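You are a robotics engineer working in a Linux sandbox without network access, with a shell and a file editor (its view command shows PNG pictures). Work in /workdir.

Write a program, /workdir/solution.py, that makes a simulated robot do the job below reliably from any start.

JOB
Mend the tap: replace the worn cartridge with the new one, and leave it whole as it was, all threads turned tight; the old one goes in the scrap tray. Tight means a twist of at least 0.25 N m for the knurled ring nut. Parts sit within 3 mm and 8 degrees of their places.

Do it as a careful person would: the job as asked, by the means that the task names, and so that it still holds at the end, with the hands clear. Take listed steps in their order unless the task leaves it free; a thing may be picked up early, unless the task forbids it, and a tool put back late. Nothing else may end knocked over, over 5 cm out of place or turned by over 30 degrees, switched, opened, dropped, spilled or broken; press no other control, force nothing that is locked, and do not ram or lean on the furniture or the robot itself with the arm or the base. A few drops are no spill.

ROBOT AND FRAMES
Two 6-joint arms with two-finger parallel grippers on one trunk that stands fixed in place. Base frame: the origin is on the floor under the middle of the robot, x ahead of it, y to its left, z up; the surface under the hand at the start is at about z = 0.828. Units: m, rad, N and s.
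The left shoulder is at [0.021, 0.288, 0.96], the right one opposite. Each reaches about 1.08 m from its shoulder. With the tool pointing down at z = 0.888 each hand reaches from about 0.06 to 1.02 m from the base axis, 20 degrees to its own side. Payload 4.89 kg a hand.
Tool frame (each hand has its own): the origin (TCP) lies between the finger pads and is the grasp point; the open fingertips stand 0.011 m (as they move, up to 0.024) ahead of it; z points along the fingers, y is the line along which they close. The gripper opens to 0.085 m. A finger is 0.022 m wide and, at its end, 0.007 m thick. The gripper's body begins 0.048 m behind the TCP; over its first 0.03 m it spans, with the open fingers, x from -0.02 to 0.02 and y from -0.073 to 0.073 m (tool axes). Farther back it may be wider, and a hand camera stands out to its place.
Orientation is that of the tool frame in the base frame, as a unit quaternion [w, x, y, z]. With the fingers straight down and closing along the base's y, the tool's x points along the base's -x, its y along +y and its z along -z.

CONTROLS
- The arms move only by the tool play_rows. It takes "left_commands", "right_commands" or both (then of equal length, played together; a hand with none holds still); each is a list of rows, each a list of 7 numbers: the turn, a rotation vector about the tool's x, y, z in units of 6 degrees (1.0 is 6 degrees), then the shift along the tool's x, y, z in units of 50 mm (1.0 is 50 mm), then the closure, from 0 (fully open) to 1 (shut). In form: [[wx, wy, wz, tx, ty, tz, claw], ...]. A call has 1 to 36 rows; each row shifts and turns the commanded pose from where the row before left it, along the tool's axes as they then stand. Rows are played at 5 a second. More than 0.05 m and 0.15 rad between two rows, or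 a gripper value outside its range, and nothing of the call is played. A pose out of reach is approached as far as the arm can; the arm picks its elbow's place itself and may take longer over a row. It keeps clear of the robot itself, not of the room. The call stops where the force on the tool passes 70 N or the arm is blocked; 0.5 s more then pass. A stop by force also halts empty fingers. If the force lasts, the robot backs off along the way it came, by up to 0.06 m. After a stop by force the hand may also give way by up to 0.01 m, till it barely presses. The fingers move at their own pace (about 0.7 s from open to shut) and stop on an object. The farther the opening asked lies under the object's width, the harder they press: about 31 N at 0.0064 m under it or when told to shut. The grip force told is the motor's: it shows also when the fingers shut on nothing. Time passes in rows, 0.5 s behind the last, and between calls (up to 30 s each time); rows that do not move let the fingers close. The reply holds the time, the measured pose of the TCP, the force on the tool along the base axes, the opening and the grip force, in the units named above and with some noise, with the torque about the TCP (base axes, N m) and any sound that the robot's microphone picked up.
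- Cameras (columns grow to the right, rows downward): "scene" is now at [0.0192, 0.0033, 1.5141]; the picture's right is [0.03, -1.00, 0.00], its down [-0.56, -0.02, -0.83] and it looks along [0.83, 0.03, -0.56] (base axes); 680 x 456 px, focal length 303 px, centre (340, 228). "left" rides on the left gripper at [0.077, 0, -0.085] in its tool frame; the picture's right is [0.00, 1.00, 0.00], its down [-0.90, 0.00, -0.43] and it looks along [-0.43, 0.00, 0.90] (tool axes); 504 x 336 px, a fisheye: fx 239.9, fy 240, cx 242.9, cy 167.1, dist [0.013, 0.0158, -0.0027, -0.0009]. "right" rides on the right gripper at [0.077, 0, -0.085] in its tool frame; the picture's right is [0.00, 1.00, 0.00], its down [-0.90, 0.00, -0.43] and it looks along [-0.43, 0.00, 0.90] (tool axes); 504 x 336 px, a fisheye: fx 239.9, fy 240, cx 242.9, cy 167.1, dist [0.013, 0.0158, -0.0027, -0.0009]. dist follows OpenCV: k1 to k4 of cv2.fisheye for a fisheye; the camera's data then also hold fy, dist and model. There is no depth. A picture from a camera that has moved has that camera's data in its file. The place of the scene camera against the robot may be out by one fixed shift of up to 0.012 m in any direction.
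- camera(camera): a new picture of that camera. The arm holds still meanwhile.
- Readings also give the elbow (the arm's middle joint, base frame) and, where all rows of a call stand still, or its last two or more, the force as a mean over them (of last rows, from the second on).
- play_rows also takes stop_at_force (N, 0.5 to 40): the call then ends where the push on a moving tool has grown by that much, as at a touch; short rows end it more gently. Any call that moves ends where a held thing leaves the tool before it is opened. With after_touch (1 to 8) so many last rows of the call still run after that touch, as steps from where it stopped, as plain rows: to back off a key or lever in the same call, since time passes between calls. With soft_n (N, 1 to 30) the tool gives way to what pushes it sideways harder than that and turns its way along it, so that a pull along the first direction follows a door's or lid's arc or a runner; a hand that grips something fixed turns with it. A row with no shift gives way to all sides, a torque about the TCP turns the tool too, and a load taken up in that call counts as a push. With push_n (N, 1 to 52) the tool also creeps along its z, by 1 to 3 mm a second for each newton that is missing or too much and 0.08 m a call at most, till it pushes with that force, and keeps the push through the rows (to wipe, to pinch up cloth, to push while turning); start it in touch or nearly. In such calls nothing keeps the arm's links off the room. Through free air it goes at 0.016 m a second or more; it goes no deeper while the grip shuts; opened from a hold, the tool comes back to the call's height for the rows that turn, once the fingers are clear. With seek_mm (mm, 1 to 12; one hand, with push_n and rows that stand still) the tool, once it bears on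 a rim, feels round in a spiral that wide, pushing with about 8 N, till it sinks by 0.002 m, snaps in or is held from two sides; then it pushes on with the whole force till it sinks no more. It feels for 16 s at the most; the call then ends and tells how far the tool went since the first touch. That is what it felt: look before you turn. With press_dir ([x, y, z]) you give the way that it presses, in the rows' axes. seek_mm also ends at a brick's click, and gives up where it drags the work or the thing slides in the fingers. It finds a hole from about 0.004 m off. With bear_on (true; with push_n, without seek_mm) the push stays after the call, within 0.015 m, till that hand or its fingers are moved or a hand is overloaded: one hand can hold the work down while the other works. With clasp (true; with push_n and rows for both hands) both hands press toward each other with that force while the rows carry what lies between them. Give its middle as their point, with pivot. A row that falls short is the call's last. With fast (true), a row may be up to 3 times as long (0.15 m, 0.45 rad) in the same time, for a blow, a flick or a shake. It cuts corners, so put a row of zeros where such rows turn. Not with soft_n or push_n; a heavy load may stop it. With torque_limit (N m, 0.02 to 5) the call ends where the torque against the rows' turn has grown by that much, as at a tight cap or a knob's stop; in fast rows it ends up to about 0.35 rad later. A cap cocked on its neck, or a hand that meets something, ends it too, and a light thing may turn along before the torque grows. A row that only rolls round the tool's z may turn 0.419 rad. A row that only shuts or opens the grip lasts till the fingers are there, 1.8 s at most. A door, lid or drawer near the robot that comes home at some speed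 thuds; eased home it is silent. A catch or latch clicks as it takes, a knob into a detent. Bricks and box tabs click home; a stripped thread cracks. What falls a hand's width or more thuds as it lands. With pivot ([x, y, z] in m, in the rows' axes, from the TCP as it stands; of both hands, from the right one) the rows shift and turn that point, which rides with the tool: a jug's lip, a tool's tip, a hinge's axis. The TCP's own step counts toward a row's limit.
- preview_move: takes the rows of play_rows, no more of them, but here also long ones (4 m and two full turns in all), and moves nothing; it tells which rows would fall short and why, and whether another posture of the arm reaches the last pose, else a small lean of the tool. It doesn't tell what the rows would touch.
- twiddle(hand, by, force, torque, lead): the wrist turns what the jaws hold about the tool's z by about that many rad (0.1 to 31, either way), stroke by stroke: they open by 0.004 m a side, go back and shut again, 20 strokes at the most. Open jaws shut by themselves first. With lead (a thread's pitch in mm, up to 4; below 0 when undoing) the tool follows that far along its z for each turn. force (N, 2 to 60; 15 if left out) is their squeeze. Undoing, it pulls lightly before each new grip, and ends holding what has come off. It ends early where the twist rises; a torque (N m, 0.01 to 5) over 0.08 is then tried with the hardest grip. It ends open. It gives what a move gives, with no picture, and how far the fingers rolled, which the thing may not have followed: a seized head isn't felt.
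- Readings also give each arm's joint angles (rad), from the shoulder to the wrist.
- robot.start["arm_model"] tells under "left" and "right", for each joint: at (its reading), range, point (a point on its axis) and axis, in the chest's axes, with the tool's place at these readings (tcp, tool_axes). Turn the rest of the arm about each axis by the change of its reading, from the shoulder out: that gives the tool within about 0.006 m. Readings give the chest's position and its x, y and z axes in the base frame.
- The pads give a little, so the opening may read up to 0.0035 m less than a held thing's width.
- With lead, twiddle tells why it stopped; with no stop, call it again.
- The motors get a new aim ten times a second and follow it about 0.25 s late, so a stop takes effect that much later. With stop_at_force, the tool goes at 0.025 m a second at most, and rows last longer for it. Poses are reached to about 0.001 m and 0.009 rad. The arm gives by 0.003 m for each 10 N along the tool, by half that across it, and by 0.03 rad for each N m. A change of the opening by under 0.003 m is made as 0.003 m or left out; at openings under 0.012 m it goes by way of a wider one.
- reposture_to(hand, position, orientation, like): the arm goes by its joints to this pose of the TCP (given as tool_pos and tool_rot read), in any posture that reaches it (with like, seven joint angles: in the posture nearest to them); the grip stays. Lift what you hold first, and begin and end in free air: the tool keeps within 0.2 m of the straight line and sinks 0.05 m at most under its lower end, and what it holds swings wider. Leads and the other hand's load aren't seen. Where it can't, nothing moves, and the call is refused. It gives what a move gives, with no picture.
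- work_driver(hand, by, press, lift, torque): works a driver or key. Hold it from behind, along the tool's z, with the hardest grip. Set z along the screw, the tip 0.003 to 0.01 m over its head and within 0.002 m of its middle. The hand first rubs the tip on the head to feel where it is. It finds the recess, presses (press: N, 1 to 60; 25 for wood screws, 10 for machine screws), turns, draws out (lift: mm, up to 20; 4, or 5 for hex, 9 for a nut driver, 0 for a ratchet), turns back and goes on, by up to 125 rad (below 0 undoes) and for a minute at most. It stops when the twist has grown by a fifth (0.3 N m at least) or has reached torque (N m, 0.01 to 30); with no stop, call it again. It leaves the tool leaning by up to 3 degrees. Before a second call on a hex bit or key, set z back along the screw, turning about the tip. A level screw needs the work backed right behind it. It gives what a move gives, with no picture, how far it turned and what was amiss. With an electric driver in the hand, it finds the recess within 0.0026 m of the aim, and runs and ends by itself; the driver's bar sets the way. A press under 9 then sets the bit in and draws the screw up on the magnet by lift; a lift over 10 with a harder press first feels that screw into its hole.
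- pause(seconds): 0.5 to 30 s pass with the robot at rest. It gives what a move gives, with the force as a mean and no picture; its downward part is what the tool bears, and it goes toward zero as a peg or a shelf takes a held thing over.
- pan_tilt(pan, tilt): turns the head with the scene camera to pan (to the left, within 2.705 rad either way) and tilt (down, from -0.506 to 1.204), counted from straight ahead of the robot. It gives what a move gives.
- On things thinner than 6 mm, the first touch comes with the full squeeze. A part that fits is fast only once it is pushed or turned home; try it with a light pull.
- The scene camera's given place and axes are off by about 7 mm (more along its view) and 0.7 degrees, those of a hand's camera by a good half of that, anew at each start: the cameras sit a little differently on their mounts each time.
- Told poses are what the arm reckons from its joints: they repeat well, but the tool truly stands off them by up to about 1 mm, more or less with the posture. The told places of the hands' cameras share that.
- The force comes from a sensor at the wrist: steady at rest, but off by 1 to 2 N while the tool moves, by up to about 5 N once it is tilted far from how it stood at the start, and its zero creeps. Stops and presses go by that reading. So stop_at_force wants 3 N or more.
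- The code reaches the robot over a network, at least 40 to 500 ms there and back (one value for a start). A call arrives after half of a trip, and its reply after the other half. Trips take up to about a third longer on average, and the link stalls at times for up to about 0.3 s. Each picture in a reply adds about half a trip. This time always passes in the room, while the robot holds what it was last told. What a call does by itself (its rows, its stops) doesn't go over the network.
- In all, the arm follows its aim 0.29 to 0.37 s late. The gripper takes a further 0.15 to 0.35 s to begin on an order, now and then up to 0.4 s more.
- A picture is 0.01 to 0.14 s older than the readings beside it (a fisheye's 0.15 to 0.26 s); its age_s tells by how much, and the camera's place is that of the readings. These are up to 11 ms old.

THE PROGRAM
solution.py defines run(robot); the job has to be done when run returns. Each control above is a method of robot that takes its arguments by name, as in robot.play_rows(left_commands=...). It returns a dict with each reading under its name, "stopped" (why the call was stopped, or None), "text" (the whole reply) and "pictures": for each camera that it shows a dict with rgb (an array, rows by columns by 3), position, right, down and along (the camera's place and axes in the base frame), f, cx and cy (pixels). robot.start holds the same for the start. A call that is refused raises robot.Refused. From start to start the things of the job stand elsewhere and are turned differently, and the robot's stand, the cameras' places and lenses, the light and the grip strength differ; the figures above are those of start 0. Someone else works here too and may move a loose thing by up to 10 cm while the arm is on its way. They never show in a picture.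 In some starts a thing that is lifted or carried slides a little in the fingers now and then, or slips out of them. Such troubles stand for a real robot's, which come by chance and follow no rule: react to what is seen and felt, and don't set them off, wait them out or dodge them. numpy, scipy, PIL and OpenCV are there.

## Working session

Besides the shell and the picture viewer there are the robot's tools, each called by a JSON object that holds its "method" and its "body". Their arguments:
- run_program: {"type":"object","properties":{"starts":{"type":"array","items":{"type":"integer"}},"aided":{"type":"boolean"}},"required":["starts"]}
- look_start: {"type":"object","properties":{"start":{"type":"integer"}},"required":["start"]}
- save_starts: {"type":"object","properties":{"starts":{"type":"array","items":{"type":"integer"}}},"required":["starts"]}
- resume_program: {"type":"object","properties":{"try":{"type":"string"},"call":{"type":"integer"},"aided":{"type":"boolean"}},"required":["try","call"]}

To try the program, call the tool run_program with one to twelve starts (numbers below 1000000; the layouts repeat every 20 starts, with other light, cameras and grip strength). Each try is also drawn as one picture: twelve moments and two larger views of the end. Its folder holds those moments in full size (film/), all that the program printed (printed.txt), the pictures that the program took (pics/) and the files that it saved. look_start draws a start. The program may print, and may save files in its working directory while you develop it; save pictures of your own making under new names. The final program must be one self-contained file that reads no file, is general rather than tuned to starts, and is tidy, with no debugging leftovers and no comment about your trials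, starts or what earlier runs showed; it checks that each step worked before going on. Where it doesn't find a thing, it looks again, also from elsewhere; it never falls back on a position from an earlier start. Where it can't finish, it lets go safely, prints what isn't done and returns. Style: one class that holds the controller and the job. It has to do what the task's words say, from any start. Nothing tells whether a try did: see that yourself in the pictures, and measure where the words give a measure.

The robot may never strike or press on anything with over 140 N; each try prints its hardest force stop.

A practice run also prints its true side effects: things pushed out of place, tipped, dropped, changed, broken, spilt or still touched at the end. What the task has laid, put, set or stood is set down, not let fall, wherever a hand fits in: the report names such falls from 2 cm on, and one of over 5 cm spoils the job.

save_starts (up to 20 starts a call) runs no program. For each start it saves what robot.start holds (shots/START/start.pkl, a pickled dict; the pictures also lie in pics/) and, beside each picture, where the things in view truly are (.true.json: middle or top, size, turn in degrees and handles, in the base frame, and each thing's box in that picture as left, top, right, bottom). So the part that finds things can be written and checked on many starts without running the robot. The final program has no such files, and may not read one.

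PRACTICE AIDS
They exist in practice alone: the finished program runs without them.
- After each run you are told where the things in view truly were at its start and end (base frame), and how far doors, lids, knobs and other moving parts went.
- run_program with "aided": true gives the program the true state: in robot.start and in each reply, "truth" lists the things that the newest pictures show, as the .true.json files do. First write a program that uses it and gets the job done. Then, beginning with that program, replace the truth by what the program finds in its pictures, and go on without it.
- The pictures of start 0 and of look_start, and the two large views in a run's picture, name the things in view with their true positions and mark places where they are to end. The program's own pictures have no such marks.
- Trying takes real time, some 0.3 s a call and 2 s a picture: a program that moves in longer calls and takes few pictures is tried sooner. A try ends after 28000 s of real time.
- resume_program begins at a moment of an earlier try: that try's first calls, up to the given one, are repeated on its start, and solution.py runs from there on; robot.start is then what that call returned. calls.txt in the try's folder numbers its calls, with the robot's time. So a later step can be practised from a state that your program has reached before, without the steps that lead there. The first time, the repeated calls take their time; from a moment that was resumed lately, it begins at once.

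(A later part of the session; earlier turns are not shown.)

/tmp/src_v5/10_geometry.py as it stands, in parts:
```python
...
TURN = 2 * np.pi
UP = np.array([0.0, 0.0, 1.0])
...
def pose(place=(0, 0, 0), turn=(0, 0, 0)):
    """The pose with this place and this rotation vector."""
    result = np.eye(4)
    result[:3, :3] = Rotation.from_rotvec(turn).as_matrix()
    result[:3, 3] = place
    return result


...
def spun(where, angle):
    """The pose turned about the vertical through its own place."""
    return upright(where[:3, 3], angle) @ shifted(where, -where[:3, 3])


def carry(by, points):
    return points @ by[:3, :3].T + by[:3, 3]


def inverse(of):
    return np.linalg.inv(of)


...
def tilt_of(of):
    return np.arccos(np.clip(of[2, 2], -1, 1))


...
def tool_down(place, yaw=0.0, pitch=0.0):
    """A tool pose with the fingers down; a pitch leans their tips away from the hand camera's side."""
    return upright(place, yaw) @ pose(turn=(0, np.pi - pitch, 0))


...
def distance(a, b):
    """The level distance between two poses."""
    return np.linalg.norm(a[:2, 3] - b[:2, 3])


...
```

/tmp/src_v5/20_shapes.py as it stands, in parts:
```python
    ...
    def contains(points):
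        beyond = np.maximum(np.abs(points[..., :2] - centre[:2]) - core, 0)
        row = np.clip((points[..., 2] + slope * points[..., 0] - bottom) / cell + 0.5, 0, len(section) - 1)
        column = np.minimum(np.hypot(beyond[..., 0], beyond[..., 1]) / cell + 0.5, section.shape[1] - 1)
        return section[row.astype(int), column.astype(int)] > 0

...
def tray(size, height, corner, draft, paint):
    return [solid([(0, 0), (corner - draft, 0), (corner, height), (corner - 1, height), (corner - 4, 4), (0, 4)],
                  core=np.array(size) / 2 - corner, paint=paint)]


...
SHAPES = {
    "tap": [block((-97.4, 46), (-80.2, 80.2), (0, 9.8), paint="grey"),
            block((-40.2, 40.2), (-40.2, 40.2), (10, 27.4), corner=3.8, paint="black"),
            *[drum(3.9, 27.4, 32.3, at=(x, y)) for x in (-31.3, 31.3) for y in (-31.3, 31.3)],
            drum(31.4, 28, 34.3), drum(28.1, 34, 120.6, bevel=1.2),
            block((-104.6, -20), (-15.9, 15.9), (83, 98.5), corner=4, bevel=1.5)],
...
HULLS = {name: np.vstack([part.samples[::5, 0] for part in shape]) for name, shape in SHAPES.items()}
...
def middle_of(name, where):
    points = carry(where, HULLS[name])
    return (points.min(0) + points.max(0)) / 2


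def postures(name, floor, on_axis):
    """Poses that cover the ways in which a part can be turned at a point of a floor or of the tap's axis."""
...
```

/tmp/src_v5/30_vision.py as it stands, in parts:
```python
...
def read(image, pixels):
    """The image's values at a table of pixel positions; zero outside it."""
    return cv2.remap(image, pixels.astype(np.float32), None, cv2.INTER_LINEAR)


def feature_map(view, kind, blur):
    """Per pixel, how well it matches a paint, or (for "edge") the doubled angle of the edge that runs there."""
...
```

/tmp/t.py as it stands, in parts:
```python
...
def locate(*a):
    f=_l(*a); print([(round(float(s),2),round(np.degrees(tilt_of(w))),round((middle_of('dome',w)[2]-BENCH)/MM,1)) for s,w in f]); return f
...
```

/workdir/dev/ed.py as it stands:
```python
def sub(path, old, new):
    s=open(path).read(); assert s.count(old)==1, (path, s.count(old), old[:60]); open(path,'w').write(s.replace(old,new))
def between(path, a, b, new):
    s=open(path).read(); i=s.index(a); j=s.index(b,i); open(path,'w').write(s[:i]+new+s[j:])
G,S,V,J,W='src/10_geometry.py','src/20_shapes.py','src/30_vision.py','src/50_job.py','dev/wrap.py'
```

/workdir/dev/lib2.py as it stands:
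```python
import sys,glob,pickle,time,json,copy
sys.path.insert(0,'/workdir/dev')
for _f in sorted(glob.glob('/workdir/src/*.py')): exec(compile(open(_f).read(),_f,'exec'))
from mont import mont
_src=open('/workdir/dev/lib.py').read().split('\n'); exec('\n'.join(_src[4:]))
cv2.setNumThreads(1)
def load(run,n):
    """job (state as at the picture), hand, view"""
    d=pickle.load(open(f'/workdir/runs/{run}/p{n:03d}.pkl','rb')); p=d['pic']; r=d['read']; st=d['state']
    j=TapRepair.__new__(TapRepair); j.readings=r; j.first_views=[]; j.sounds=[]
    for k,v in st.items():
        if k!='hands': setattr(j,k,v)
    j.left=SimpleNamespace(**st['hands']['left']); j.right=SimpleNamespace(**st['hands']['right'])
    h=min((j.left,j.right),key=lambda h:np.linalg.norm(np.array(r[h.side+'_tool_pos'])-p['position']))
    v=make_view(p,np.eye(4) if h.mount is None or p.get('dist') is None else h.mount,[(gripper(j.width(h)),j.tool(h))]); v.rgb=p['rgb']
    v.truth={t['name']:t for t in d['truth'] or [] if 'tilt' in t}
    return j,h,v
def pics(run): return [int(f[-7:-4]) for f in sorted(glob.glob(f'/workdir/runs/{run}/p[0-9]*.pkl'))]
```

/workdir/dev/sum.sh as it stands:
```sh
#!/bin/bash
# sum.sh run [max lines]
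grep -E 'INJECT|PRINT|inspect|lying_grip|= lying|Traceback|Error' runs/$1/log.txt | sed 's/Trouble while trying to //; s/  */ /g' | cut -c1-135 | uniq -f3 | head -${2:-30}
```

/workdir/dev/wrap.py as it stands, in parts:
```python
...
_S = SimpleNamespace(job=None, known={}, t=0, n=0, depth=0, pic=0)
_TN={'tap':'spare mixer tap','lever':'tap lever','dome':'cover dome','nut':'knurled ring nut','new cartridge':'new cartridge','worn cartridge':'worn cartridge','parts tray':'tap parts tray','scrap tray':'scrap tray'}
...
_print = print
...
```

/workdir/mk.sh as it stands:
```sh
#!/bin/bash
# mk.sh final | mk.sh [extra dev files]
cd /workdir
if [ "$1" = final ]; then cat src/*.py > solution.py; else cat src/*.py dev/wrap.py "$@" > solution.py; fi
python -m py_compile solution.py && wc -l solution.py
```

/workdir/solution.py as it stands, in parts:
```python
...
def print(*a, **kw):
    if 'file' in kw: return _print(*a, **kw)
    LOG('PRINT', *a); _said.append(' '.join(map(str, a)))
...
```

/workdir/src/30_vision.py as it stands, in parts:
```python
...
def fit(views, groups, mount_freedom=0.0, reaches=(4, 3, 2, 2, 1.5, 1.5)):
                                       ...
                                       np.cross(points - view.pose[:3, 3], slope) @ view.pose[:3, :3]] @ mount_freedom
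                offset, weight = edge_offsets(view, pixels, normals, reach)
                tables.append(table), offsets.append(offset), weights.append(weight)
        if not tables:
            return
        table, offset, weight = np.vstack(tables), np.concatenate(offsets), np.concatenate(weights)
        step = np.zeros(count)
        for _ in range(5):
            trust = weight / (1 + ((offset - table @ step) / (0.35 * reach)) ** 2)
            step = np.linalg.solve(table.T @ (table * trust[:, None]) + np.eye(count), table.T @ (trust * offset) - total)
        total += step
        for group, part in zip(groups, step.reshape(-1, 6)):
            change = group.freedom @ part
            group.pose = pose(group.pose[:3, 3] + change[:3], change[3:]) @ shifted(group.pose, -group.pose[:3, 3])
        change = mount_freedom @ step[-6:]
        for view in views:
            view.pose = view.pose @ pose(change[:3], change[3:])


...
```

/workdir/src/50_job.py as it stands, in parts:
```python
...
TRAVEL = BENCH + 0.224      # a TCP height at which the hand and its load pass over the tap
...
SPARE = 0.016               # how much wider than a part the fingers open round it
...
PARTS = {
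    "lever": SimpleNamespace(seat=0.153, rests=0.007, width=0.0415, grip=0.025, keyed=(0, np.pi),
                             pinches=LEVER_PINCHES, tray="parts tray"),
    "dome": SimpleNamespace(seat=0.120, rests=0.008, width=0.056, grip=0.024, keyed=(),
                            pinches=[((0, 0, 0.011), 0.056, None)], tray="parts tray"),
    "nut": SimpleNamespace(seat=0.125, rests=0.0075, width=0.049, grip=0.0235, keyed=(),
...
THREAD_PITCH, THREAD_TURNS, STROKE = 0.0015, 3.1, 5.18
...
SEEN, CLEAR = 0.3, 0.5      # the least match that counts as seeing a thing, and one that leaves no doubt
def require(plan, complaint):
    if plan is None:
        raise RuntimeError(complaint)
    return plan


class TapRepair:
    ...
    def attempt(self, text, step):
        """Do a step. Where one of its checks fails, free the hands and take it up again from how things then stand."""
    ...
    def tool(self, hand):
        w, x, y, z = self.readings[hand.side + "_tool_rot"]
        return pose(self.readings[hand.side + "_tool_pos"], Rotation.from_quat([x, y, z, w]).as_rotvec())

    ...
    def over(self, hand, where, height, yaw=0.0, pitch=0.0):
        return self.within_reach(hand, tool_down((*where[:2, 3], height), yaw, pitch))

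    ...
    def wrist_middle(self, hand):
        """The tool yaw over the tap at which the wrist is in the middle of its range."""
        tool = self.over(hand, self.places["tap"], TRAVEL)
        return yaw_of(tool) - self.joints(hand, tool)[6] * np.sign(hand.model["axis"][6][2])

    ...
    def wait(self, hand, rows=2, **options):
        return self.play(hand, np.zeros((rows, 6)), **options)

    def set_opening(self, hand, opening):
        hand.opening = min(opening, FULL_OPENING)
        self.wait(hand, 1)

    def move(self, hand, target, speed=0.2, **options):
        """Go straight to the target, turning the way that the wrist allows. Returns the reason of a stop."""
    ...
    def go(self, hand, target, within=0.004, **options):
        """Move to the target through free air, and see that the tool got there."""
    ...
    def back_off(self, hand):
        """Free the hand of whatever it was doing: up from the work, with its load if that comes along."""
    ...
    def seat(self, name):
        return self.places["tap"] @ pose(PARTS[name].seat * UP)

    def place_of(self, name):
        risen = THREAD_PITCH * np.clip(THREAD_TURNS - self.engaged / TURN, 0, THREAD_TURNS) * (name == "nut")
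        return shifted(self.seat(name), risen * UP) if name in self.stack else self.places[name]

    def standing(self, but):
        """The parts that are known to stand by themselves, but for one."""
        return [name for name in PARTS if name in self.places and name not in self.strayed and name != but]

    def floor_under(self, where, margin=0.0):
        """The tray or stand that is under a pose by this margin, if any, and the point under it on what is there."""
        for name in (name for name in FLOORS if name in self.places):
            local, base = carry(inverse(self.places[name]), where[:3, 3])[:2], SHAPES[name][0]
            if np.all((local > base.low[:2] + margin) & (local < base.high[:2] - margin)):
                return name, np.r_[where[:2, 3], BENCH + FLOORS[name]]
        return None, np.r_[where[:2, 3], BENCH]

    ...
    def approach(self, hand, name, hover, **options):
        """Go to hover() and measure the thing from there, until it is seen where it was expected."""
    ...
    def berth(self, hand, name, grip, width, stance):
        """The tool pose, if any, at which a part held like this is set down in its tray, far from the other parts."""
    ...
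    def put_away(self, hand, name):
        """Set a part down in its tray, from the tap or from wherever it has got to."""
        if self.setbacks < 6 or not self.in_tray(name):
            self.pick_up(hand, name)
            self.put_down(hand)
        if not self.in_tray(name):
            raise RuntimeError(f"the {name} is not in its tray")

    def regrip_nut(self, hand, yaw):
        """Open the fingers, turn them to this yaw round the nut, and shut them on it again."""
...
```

View /workdir/view/a.png

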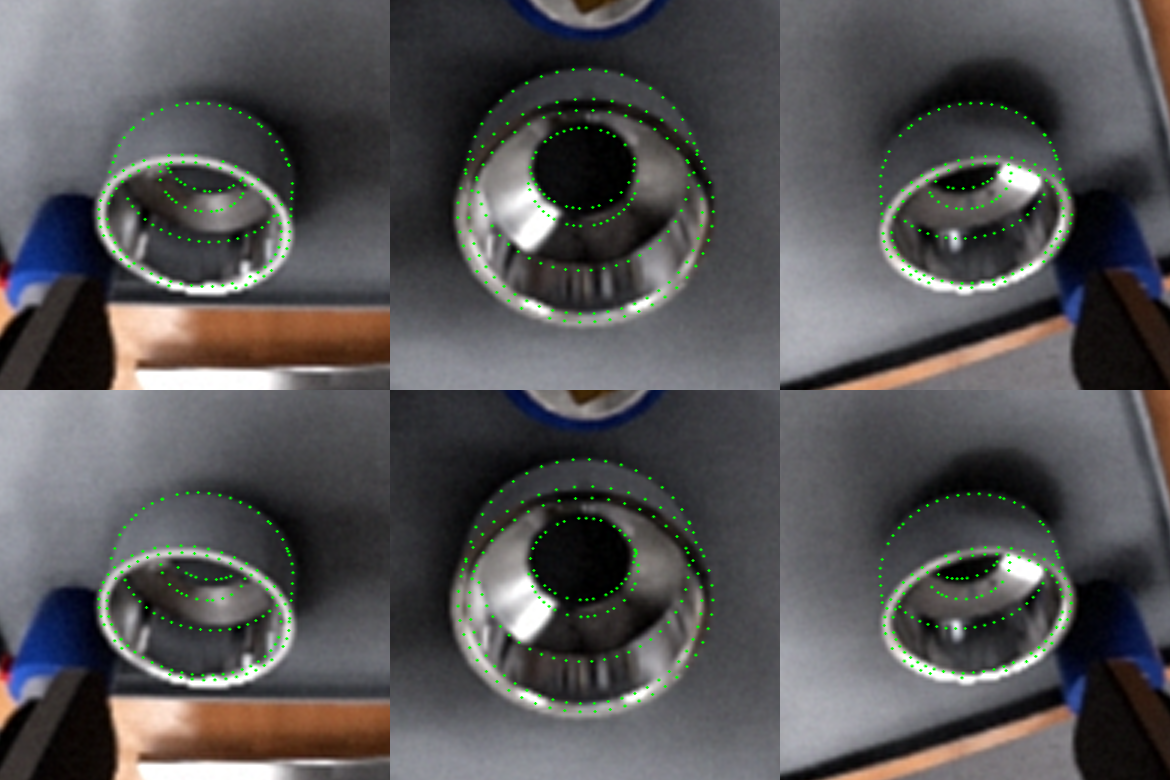

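```bash
cd /workdir; export OMP_NUM_THREADS=1 OPENBLAS_NUM_THREADS=1; cat > /tmp/e.py <<'EOF'
exec(open('dev/ed.py').read())
between(J, '        for _ in range(3):\n            floor = self.seat(name)', '    def approach(', '''        for _ in range(1 if on_tap else 3):
            floor = self.seat(name)[:3, 3] if on_tap else self.floor_under(pose(point))[1]
            found = locate(views, SHAPES[name], postures(name, floor, on_tap), shifts)
            results += [(score * self.likelihood(name, where), where) for score, where in found]
            point = middle_of(name, max(found, key=first)[1])
            if distance(pose(point), pose(floor)) < 0.02 and max(results, key=first)[0] > CLEAR:
                break
        return max(results, key=first)

    def likelihood(self, name, where):
        """0 for a pose in which the part is sunk into something or stands on its stem, under 1 if it floats, else 1."""
        points = carry(where, HULLS[name])
        lowest = points[points[:, 2].argmin()]
        on_tap = distance(where, self.places["tap"]) < 0.02
        gap = lowest[2] - (self.seat(name)[2, 3] if on_tap else self.floor_under(pose(lowest))[1][2] - 0.002)
        shared = sum(piece.contains(carry(inverse(self.places[part]), points)).mean()
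                     for part in self.standing(name) for piece in SHAPES[part])
        if gap < -0.004 or shared > 0.15 or ("cartridge" in name and tilt_of(where) > 2.1):
            return 0
        return 0.8 if gap > 0.006 and not on_tap else 1

''')
EOF
python /tmp/e.py; (timeout 575 python dev/i1.py . 029_start16 029_start2 029_start14 021_start23 021_start27 022_start4 023_start1 025_start35 > /tmp/o1 2>&1 & timeout 575 python dev/i1.py . 023_start10 023_start4 025_start33 024_start3 024_start7 024_start8 019_start11 > /tmp/o2 2>&1; wait); cat /tmp/o1 /tmp/o2
```

```text
029_start16 91 new cartridge     old 0.55 new 0.55 TRUE  e2 tilt 89/90 3 12s
029_start16 247 lever     old 0.63 new 0.63 TRUE  e3 tilt 4/0 3 16s
029_start16 334 dome     old 0.52 new 0.56 TRUE  e1 tilt 179/180 3 7s
029_start16 370 dome     old 0.50 new 0.52 TRUE  e1 tilt 170/169 3 7s
029_start2 92 new cartridge     old 0.52 new 0.51 TRUE  e2 tilt 90/90 3 11s
029_start2 218 lever     old 0.56 new 0.57 TRUE  e1 tilt 6/0 3 9s
029_start2 306 dome     old 0.49 new 0.49 TRUE  e2 tilt 178/180 3 12s
029_start2 487 nut     old 0.49 new 0.49 TRUE  e1 tilt 180/180 3 14s
029_start14 87 new cartridge     old 0.55 new 0.55 TRUE  e2 tilt 90/90 3 11s
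029_start14 217 lever     old 0.62 new 0.62 TRUE  e1 tilt 177/176 3 16s
029_start14 345 dome     old 0.51 new 0.50 TRUE  e1 tilt 179/180 3 8s
029_start14 539 nut     old 0.51 new 0.51 TRUE  e1 tilt 179/180 3 5s
021_start23 293 lever     old 0.58 new 0.57 TRUE  e0 tilt 4/0 3 9s
021_start27 234 nut     old 0.71 new 0.71 TRUE  e1 tilt 1/0 3 15s
022_start4 110 lever     old 0.67 new 0.68 TRUE  e2 tilt 175/176 3 25s
023_start1 106 lever     old 0.37 new 0.68 TRUE  e1 tilt 178/176 3 27s
023_start1 126 lever     old 0.63 new 0.63 TRUE  e2 tilt 175/176 3 17s
023_start1 249 dome     old 0.52 new 0.52 TRUE  e1 tilt 179/180 3 8s
023_start1 407 nut     old 0.76 new 0.76 TRUE  e1 tilt 1/0 3 15s
025_start35 234 nut     old 0.73 new 0.74 TRUE  e2 tilt 0/0 3 14s
023_start10 111 lever     old 0.35 new 0.40 false e100 tilt 102/90 3 24s
023_start10 131 lever     old 0.57 new 0.57 TRUE  e1 tilt 91/90 3 8s
023_start10 282 dome     old 0.43 new 0.43 TRUE  e1 tilt 178/180 3 9s
023_start10 327 dome     old 0.46 new 0.46 TRUE  e1 tilt 178/180 3 10s
023_start4 110 lever     old 0.51 new 0.39 false e79 tilt 140/90 3 26s
023_start4 236 dome     old 0.56 new 0.56 TRUE  e1 tilt 178/180 3 8s
025_start33 184 worn cartridge     old 0.34 new 0.27 TRUE  e3 tilt 92/91 3 11s
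025_start33 204 worn cartridge     old 0.46 new 0.37 TRUE  e3 tilt 91/91 3 14s
025_start33 240 worn cartridge     old 0.48 new 0.48 TRUE  e2 tilt 91/90 3 16s
024_start3 91 new cartridge     old 0.50 new 0.49 TRUE  e2 tilt 90/90 3 19s
024_start3 121 new cartridge     old 0.50 new 0.50 TRUE  e1 tilt 89/90 3 13s
024_start3 401 nut     old 0.53 new 0.40 TRUE  e1 tilt 107/107 3 11s
024_start7 100 new cartridge     old 0.58 new 0.57 TRUE  e4 tilt 90/90 3 11s
024_start7 321 nut     old 0.48 new 0.48 TRUE  e1 tilt 180/180 3 14s
024_start8 95 new cartridge     old 0.60 new 0.59 TRUE  e0 tilt 89/90 3 13s
024_start8 316 nut     old 0.51 new 0.51 TRUE  e0 tilt 180/180 3 4s
019_start11 147 dome tap old 0.63 new 0.70 TRUE  e1 tilt 1/0 3 1s
019_start11 181 dome     old 0.34 new 0.31 false e133 tilt 42/155 3 10s
019_start11 208 dome     old 0.26 new 0.26 false e193 tilt 14/155 3 12s
019_start11 228 dome     old 0.58 new 0.57 TRUE  e1 tilt 154/155 3 4s
019_start11 257 dome     old 0.59 new 0.60 TRUE  e1 tilt 162/162 3 5s
019_start11 295 dome     old 0.54 new 0.54 TRUE  e1 tilt 178/180 3 8s
019_start11 331 dome     old 0.37 new 0.54 TRUE  e1 tilt 88/90 3 4s
019_start11 369 dome     old 0.58 new 0.57 TRUE  e2 tilt 180/180 3 4s
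019_start11 405 dome     old 0.53 new 0.53 TRUE  e1 tilt 91/90 3 4s
019_start11 442 dome     old 0.53 new 0.53 TRUE  e1 tilt 0/0 3 3s
019_start11 512 nut tap old 0.61 new 0.60 TRUE  e1 tilt 1/0 3 1s
```

```bash
cd /workdir; export OMP_NUM_THREADS=1 OPENBLAS_NUM_THREADS=1; cat > /tmp/e.py <<'EOF'
exec(open('dev/ed.py').read())
sub(J, 'return 0.8 if gap > 0.006 and not on_tap else 1', 'return 0.8 if gap > 0.006 and tilt_of(where) < 0.7 and not on_tap else 1')
sub(J, '''"""0 for a pose in which the part is sunk into something or stands on its stem, under 1 if it floats, else 1."""''',
 '''"""0 where the part would be sunk into something or stand on its stem, under 1 where it would stand on air."""''')
EOF
python /tmp/e.py; sed -i "s/^SEED = .*/SEED = 3; LAY = ('nut', 'new cartridge'); TIMES = 1/" dev/lay.py; ./mk.sh dev/lay.py
```

```text
1552 solution.py
```

{"method": "run_program", "body": {"starts": [16,9], "aided": true}}

```text
start 16: the program ran to its end; ended at 829 s after 407 calls; force stops 0; side effects: none; picture: runs/030_start16/film.png
truly, at the start (base frame, m): spare mixer tap middle [0.559, 0.025, 0.895], turned -88.0 degrees; new cartridge middle [0.498, 0.203, 0.868], turned -92.0 degrees; cover dome middle [0.59, 0.026, 0.964], turned -88.0 degrees; tap lever middle [0.557, 0.025, 0.999], turned -88.0 degrees; scrap tray top [0.548, -0.219, 0.832], turned -86.0 degrees; tap parts tray middle [0.552, 0.281, 0.834], turned -92.0 degrees; scrap tray middle [0.548, -0.219, 0.843], turned -86.0 degrees; rechargeable battery middle [0.73, -0.2, 0.853], turned -80.0 degrees; measuring jug middle [0.79, 0.32, 0.9], turned 110.0 degrees; rechargeable battery middle [0.75, -0.165, 0.853], turned -80.0 degrees; battery tester test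 button middle [0.746, -0.284, 0.851], slid to -0.0 (shut 0.0, open 0.003); silver ring middle [0.73, -0.04, 0.832], turned -90.0 degrees; battery tester middle [0.78, -0.28, 0.848], turned -84.0 degrees; reading glasses middle [0.76, 0.1, 0.849], turned -78.0 degrees
truly, at the end (base frame, m): spare mixer tap middle [0.559, 0.025, 0.895], turned -88.0 degrees; new cartridge middle [0.488, 0.19, 0.868], turned -92.0 degrees; knurled ring nut middle [0.498, 0.273, 0.84], turned -26.0 degrees; cover dome middle [0.602, 0.214, 0.847], turned -92.0 degrees; tap lever middle [0.582, 0.328, 0.849], turned -93.0 degrees; worn cartridge middle [0.588, 0.026, 0.964], turned -88.0 degrees; scrap tray top [0.548, -0.219, 0.832], turned -86.0 degrees; mixer tap leaflet middle [0.56, 0.718, 0.961], turned -95.0 degrees
truly, parts that move: battery tester test button slides from 0 (shut) to 3 (open) mm: -0 at the start, -0 to -0 on the way, -0 at the end; ultraviolet box lid turns from 0 (shut) to 100 (open) degrees: -0 at the start, -0 to -0 on the way, -0 at the end; ultraviolet box start button slides from 0 (shut) to 3 (open) mm: -0 at the start, -0 to -0 on the way, -0 at the end; top right bench drawer slides from 0 (shut) to 380 (open) mm: 0 at the start, 0 to 0 on the way, 0 at the end; top centre bench drawer slides from 0 (shut) to 380 (open) mm: 0 at the start, 0 to 0 on the way, 0 at the end; wax warmer heat dial turns from 0 (shut) to 180 (open) degrees: 0 at the start, 0 to 0 on the way, 0 at the end; middle centre bench drawer slides from 0 (shut) to 380 (open) mm: 0 at the start, 0 to 0 on the way, 0 at the end; ultrasonic cleaner start button slides from 0 (shut) to 3 (open) mm: -0 at the start, -0 to -0 on the way, -0 at the end
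t 828.9 calls 407 cpu 58 troubles 1 RECOVERED nut err [1.2 0.1 0. ] yaw -65.9 tilt 0.0/0

start 9: the program ran to its end; ended at 775 s after 404 calls; force stops 0; side effects: none; picture: runs/030_start9/film.png
truly, at the start (base frame, m): spare mixer tap middle [0.527, 0.045, 0.895], turned -120.0 degrees; new cartridge middle [0.555, 0.212, 0.868], turned 61.0 degrees; cover dome middle [0.554, 0.03, 0.964], turned -120.0 degrees; tap lever middle [0.525, 0.046, 0.999], turned -120.0 degrees; scrap tray top [0.553, -0.192, 0.832], turned -100.0 degrees; scrap tray middle [0.553, -0.192, 0.843], turned -100.0 degrees; battery tester test button middle [0.696, -0.234, 0.851], slid to -0.0 (shut 0.0, open 0.003); rechargeable battery middle [0.68, -0.15, 0.853], turned -80.0 degrees; rechargeable battery middle [0.7, -0.115, 0.853], turned -80.0 degrees; battery tester middle [0.73, -0.23, 0.848], turned -84.0 degrees; ultraviolet box lid middle [0.734, -0.43, 0.885], turned to -0.0 degrees (shut 0.0, open 100.0)
truly, at the end (base frame, m): spare mixer tap middle [0.527, 0.045, 0.895], turned -120.0 degrees; new cartridge middle [0.455, 0.219, 0.868], turned -144.0 degrees; knurled ring nut middle [0.456, 0.3, 0.84], turned 144.0 degrees; cover dome middle [0.565, 0.258, 0.847], turned -114.0 degrees; tap lever middle [0.502, 0.373, 0.849], turned -114.0 degrees; worn cartridge middle [0.552, 0.031, 0.964], turned -120.0 degrees; scrap tray top [0.553, -0.192, 0.832], turned -100.0 degrees; mixer tap leaflet middle [0.505, 0.701, 0.961], turned -88.0 degrees
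truly, parts that move: battery tester test button slides from 0 (shut) to 3 (open) mm: -0 at the start, -0 to -0 on the way, -0 at the end; ultraviolet box lid turns from 0 (shut) to 100 (open) degrees: -0 at the start, -0 to -0 on the way, -0 at the end; ultraviolet box start button slides from 0 (shut) to 3 (open) mm: -0 at the start, -0 to -0 on the way, -0 at the end; top centre bench drawer slides from 0 (shut) to 380 (open) mm: 0 at the start, 0 to 0 on the way, 0 at the end; wax warmer heat dial turns from 0 (shut) to 180 (open) degrees: 0 at the start, 0 to 0 on the way, 0 at the end; ultrasonic cleaner start button slides from 0 (shut) to 3 (open) mm: -0 at the start, -0 to -0 on the way, -0 at the end; middle centre bench drawer slides from 0 (shut) to 380 (open) mm: 0 at the start, 0 to 0 on the way, 0 at the end; scent diffuser mist button slides from 0 (shut) to 3 (open) mm: -0 at the start, -0 to -0 on the way, -0 at the end
t 775.2 calls 404 cpu 46 troubles 1 RECOVERED nut err [ 0.7 -0.8  0. ] yaw 11.7 tilt 0.0/0
```

```bash
cd /workdir; for r in 030_start16 030_start9; do echo == $r; dev/sum.sh $r 30; done
```

```text
== 030_start16
 74 t138 INJECT laid new cartridge
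 91 t166 = inspect left new cartridge at [591.6 282.3 847. ] q0.49 err [ 1.1 0.2 -0.3] yaw 7.3 tilt 89.0/90 cpu20
 91 t166 > lying_grip left new cartridge
156 t304 PRINT RECOVERED new cartridge err [ 0.9 -0.6 0. ] yaw -0.2 tilt 0.0/0
256 t524 > lying_grip left nut
338 t688 = inspect left nut at [500.7 273.7 847. ] q0.56 err [1.3 0.3 0.4] yaw 66.3 tilt 176.9/180 cpu5
338 t688 > lying_grip left nut
402 t819 PRINT RECOVERED nut err [1.2 0.1 0. ] yaw -65.9 tilt 0.0/0
== 030_start9
 80 t144 INJECT laid new cartridge
 97 t169 = inspect left new cartridge at [525.3 328.5 847. ] q0.58 err [ 0.6 0.8 -1.7] yaw 173.1 tilt 89.6/90 cpu7
 97 t169 > lying_grip left new cartridge
164 t291 PRINT RECOVERED new cartridge err [ 0.6 -0.2 0. ] yaw -0.2 tilt 0.0/0
261 t497 > lying_grip left nut
316 t609 PRINT fake the nut slipped out of the fingers
334 t639 = inspect left nut at [456.7 302.4 847. ] q0.57 err [1.5 0.3 0.1] yaw -6.7 tilt 179.8/180 cpu6
334 t639 > lying_grip left nut
399 t766 PRINT RECOVERED nut err [ 0.7 -0.8 0. ] yaw 11.7 tilt 0.0/0
```

```bash
cd /workdir; cat > dev/tight.py <<'EOF'

# ==== dev: measure the twist that the nut holds, before and after the repair
def _probe(job, tag, sign, steps):
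    hand = job.left; middle = job.wrist_middle(hand)
    job.set_opening(hand, PARTS['nut'].width + SPARE)
    job.approach(hand, 'tap', lambda: job.over(hand, job.places['tap'], TRAVEL, middle))
    job.engaged = THREAD_TURNS * TURN
    job.go(hand, tool_down(carry(job.place_of('nut'), 0.022 * UP), middle), 0.001); job.wait(hand, 3)
    zero = job.readings['left_ft_torque'][2]; job.regrip_nut(hand, middle); out = []
    for k in range(steps):
        job.move(hand, spun(job.tool(hand), sign * 0.02)); o = job.robot.camera(camera='left')
        out.append('%.2f/%s' % (job.readings['left_ft_torque'][2] - zero, _S.known.get(_TN['nut'], {}).get('yaw')))
        if abs(job.readings['left_ft_torque'][2] - zero) > .45: break
    _print(tag, *out); job.set_opening(hand, PARTS['nut'].width + SPARE); job.back_off(hand)
def MAIN(job):
    job.attempt('survey', job.survey)
    for hand, name in ((job.left, 'lever'), (job.left, 'dome'), (job.left, 'nut'), (job.right, 'worn cartridge')):
        if name == 'nut': _probe(job, 'as it came, undo', 1, 14)
        if not job.attempt('off ' + name, lambda: job.put_away(hand, name)): return
    job.attempt('in', job.put_in_cartridge); job.attempt('screw', job.screw_on)
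    _probe(job, 'after, on', -1, 8); _probe(job, 'after, undo', 1, 14)
EOF
./mk.sh dev/tight.py
```

```text
1531 solution.py
```

{"method": "run_program", "body": {"starts": [3], "aided": true}}

```text
start 3: the program ran to its end; ended at 647 s after 367 calls; force stops 0; side effects: none; picture: runs/031_start3/film.png
truly, at the start (base frame, m): spare mixer tap middle [0.596, 0.132, 0.895], turned -112.0 degrees; new cartridge middle [0.612, 0.32, 0.868], turned -76.0 degrees; cover dome middle [0.625, 0.12, 0.964], turned -112.0 degrees; tap lever middle [0.595, 0.133, 0.999], turned -112.0 degrees; scrap tray top [0.656, -0.117, 0.832], turned -86.0 degrees; tap parts tray middle [0.614, 0.39, 0.834], turned -90.0 degrees
truly, at the end (base frame, m): spare mixer tap middle [0.596, 0.132, 0.895], turned -112.0 degrees; new cartridge middle [0.624, 0.121, 0.964], turned -112.0 degrees; knurled ring nut middle [0.625, 0.12, 0.961], turned 12.0 degrees; cover dome middle [0.562, 0.379, 0.847], turned -120.0 degrees; tap lever middle [0.643, 0.457, 0.849], turned -90.0 degrees; worn cartridge middle [0.656, -0.118, 0.868], turned -117.0 degrees; scrap tray top [0.656, -0.117, 0.832], turned -86.0 degrees; silver ring middle [0.78, 0.06, 0.832], turned -90.0 degrees; reading glasses middle [0.81, 0.2, 0.849], turned -78.0 degrees; scrap tray middle [0.656, -0.117, 0.843], turned -86.0 degrees; rechargeable battery middle [0.8, -0.065, 0.853], turned -80.0 degrees; rechargeable battery middle [0.78, -0.1, 0.853], turned -80.0 degrees; tap parts tray middle [0.614, 0.39, 0.834], turned -90.0 degrees; rinsing cup middle [0.9, -0.02, 0.874], turned -90.0 degrees; scent oil bottle cap middle [0.95, 0.08, 0.893], turned -80.0 degrees; scent oil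 bottle middle [0.95, 0.08, 0.861], turned -80.0 degrees
truly, parts that move: battery tester test button slides from 0 (shut) to 3 (open) mm: -0 at the start, -0 to -0 on the way, -0 at the end; ultraviolet box lid turns from 0 (shut) to 100 (open) degrees: -0 at the start, -0 to -0 on the way, -0 at the end; wax warmer heat dial turns from 0 (shut) to 180 (open) degrees: 0 at the start, 0 to 0 on the way, 0 at the end; top centre bench drawer slides from 0 (shut) to 380 (open) mm: 0 at the start, 0 to 0 on the way, 0 at the end; middle centre bench drawer slides from 0 (shut) to 380 (open) mm: 0 at the start, 0 to 0 on the way, 0 at the end; top right bench drawer slides from 0 (shut) to 380 (open) mm: 0 at the start, 0 to 0 on the way, 0 at the end
as it came, undo -0.16/-111.0 0.03/-110.0 -0.09/-108.0 -0.09/-107.0 0.02/-106.0 -0.03/-105.0 -0.06/-103.0 -0.06/-102.0 -0.05/-101.0 -0.02/-100.0 -0.02/-99.0 0.04/-97.0 0.01/-96.0 -0.05/-95.0
after, on 0.32/-2.0 0.33/-2.0 0.21/-2.0 0.15/-2.0 0.14/-2.0 0.13/-2.0 0.39/-2.0 0.51/-2.0
after, undo -0.40/-2.0 -0.38/-1.0 -0.37/0.0 -0.20/1.0 -0.29/2.0 -0.19/3.0 -0.07/4.0 -0.17/5.0 -0.14/6.0 0.02/7.0 -0.12/8.0 -0.08/10.0 -0.02/11.0 -0.07/12.0
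t 646.7 calls 367 cpu 35 troubles -1
```

```bash
cd /workdir; grep -E '= twist' runs/031_start3/log.txt | awk '{print $6"/"$9}' | tr '\n' ' '; grep -E '= (confirm|gap)|torque=0.15' runs/031_start3/log.txt | cut -c1-150
```

```text
0.03/7.0 0.21/5.0 0.28/3.0 0.18/1.0 0.37/0.0 0.51/-2.0 0.45/-2.0 0.39/-2.0 241 t440   = gap left 40.0 cpu0
242 t445   = gap left -0.1 cpu0
246 t450  = confirm left new cartridge q0.68 dz 0.2 err [-0.1 -0.7  0.2] yaw -0.9 tilt 0.0/0 cpu0
263 t478    = gap left 52.6 cpu0
264 t483    = gap left 5.0 cpu0
269 t500   . l 36 push_n=3 torque=0.15 at [624.3 119.4 978.1] F [-0.2 -3.1  4.3] Tz 0.06 w49.6  
275 t522   . l 36 push_n=3 torque=0.15 at [623.8 119.4 977.6] F [-0.1  0.3  5.2] Tz 0.05 w49.6  
280 t543   . l 36 push_n=3 torque=0.15 at [624.  119.5 976.1] F [-3.3  0.1  3.4] Tz 0.05 w49.2  
285 t562   . l 36 push_n=3 torque=0.15 at [624.5 118.9 974.7] F [3.  0.4 0.1] Tz -0.16 w48.8 the torque grew by the amount aske 
300 t585   = confirm left nut q0.59 dz -0.1 err [-1.2  0.2 -0.1] yaw -109.9 tilt 0.0/0 cpu0
```

```bash
cd /workdir; cp -r src /tmp/src_v6; ./mk.sh final; awk 'length>120 {print FILENAME": "FNR": "length": "$0}' src/*.py; python -m pyflakes solution.py 2>&1 | head; python - <<'EOF'
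import re
s=open('solution.py').read()
for n in re.findall(r'def (\w+)\(',s)+re.findall(r'^([A-Z_]+) =',s,re.M):
    if len(re.findall(r'\b'+n+r'\b',s))<2: print('unused',n)
EOF
sed -n '/def meeting/,/def shut/p' src/50_job.py | head -8
```

```text
1424 solution.py
src/30_vision.py: 51: 121:             result = cv2.GaussianBlur(feature_map(view, kind, 0), (0, 0), blur) * (1 + blur / 3 if kind == "edge" else 1)
src/30_vision.py: 200: 122:             step = np.linalg.solve(table.T @ (table * trust[:, None]) + np.eye(count), table.T @ (trust * offset) - total)
src/50_job.py: 544: 121:             tools = [tool_down(carry(where, 0.046 * UP), outward + turn, 0.25) @ pose((0, 0, -0.0195)) for turn in turns]
src/50_job.py: 547: 121:             tools = [where @ tool_down((part.grip + rise) * UP, heading + turn) for rise in (0, 0.005) for turn in turns]
src/50_job.py: 589: 122:             within = tool_down((part.grip - 0.009) * UP, turn, -0.4) @ pose((0, 0, -0.012))    # leaning, to reach further
src/50_job.py: 597: 122:                     plans.append((left[2, 2] + right[2, 2] + 0.3 * abs(yaw) - 60 * min(room, 0.012), left, right, within))
src/50_job.py: 620: 121:         tool, grip = require(self.meeting(name, giver.grip, giver.width), f"the {name} cannot be passed on in this grip")
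src/50_job.py: 704: 122:             return require(self.berth(hand, name, hand.grip, hand.width, hand.stance), f"there is no room for the {name}")
python3.13: No module named pyflakes
unused __init__
    def meeting(self, name, grip, width):
        """Where the left tool, with a part at this pose in it, can present the part's top to the right tool.

        Returns the left tool's pose and the part's pose in the right tool, or None.
        """
        part, plans = PARTS[name], []
        giver = cKDTree(np.vstack([hand_points(width), hand_points(width + SPARE)]))
        taker = np.vstack([hand_points(part.width), hand_points(part.width + SPARE)])
```

```bash
cd /workdir; cat > /tmp/e.py <<'EOF'
exec(open('dev/ed.py').read())
sub(V, '''            result = cv2.GaussianBlur(feature_map(view, kind, 0), (0, 0), blur) * (1 + blur / 3 if kind == "edge" else 1)
''', '''            gain = 1 + blur / 3 if kind == "edge" else 1
            result = gain * cv2.GaussianBlur(feature_map(view, kind, 0), (0, 0), blur)
''')
sub(V, '''            trust = weight / (1 + ((offset - table @ step) / (0.35 * reach)) ** 2)
            step = np.linalg.solve(table.T @ (table * trust[:, None]) + np.eye(count), table.T @ (trust * offset) - total)
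''', '''            trusted = table.T * weight / (1 + ((offset - table @ step) / (0.35 * reach)) ** 2)
            step = np.linalg.solve(trusted @ table + np.eye(count), trusted @ offset - total)
''')
sub(J, '''            tools = [tool_down(carry(where, 0.046 * UP), outward + turn, 0.25) @ pose((0, 0, -0.0195)) for turn in turns]
''', '''            neck = carry(where, 0.046 * UP)
            tools = [tool_down(neck, outward + turn, 0.25) @ pose((0, 0, 0.046 - part.grip)) for turn in turns]
''')
sub(J, '''            tools = [where @ tool_down((part.grip + rise) * UP, heading + turn) for rise in (0, 0.005) for turn in turns]
''', '''            tools = [where @ tool_down((part.grip + rise) * UP, heading + turn)
                     for rise in (0, 0.005) for turn in turns]
''')
sub(J, '''            within = tool_down((part.grip - 0.009) * UP, turn, -0.4) @ pose((0, 0, -0.012))    # leaning, to reach further
''', '''            within = tool_down((part.grip - 0.009) * UP, turn, -0.4) @ pose((0, 0, -0.012))
''')
sub(J, '''                    plans.append((left[2, 2] + right[2, 2] + 0.3 * abs(yaw) - 60 * min(room, 0.012), left, right, within))
''', '''                    cost = left[2, 2] + right[2, 2] + 0.3 * abs(yaw) - 60 * min(room, 0.012)
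                    plans.append((cost, left, right, within))
''')
sub(J, '''f"the {name} cannot be passed on in this grip")''', '''f"the {name} cannot be passed on like this")''')
sub(J, '''            return require(self.berth(hand, name, hand.grip, hand.width, hand.stance), f"there is no room for the {name}")
''', '''            return require(self.berth(hand, name, hand.grip, hand.width, hand.stance), f"the {name} has no room")
''')
sub(J, '''        Returns the left tool's pose and the part's pose in the right tool, or None.
''', '''        The right tool takes it leaning, so that it can reach across to the parts tray. Returns the left tool's pose
        and the part's pose in the right tool, or None.
''')
EOF
python /tmp/e.py; awk 'length>120 {print FILENAME": "FNR": "length}' src/*.py; ./mk.sh
```

```text
1515 solution.py
```

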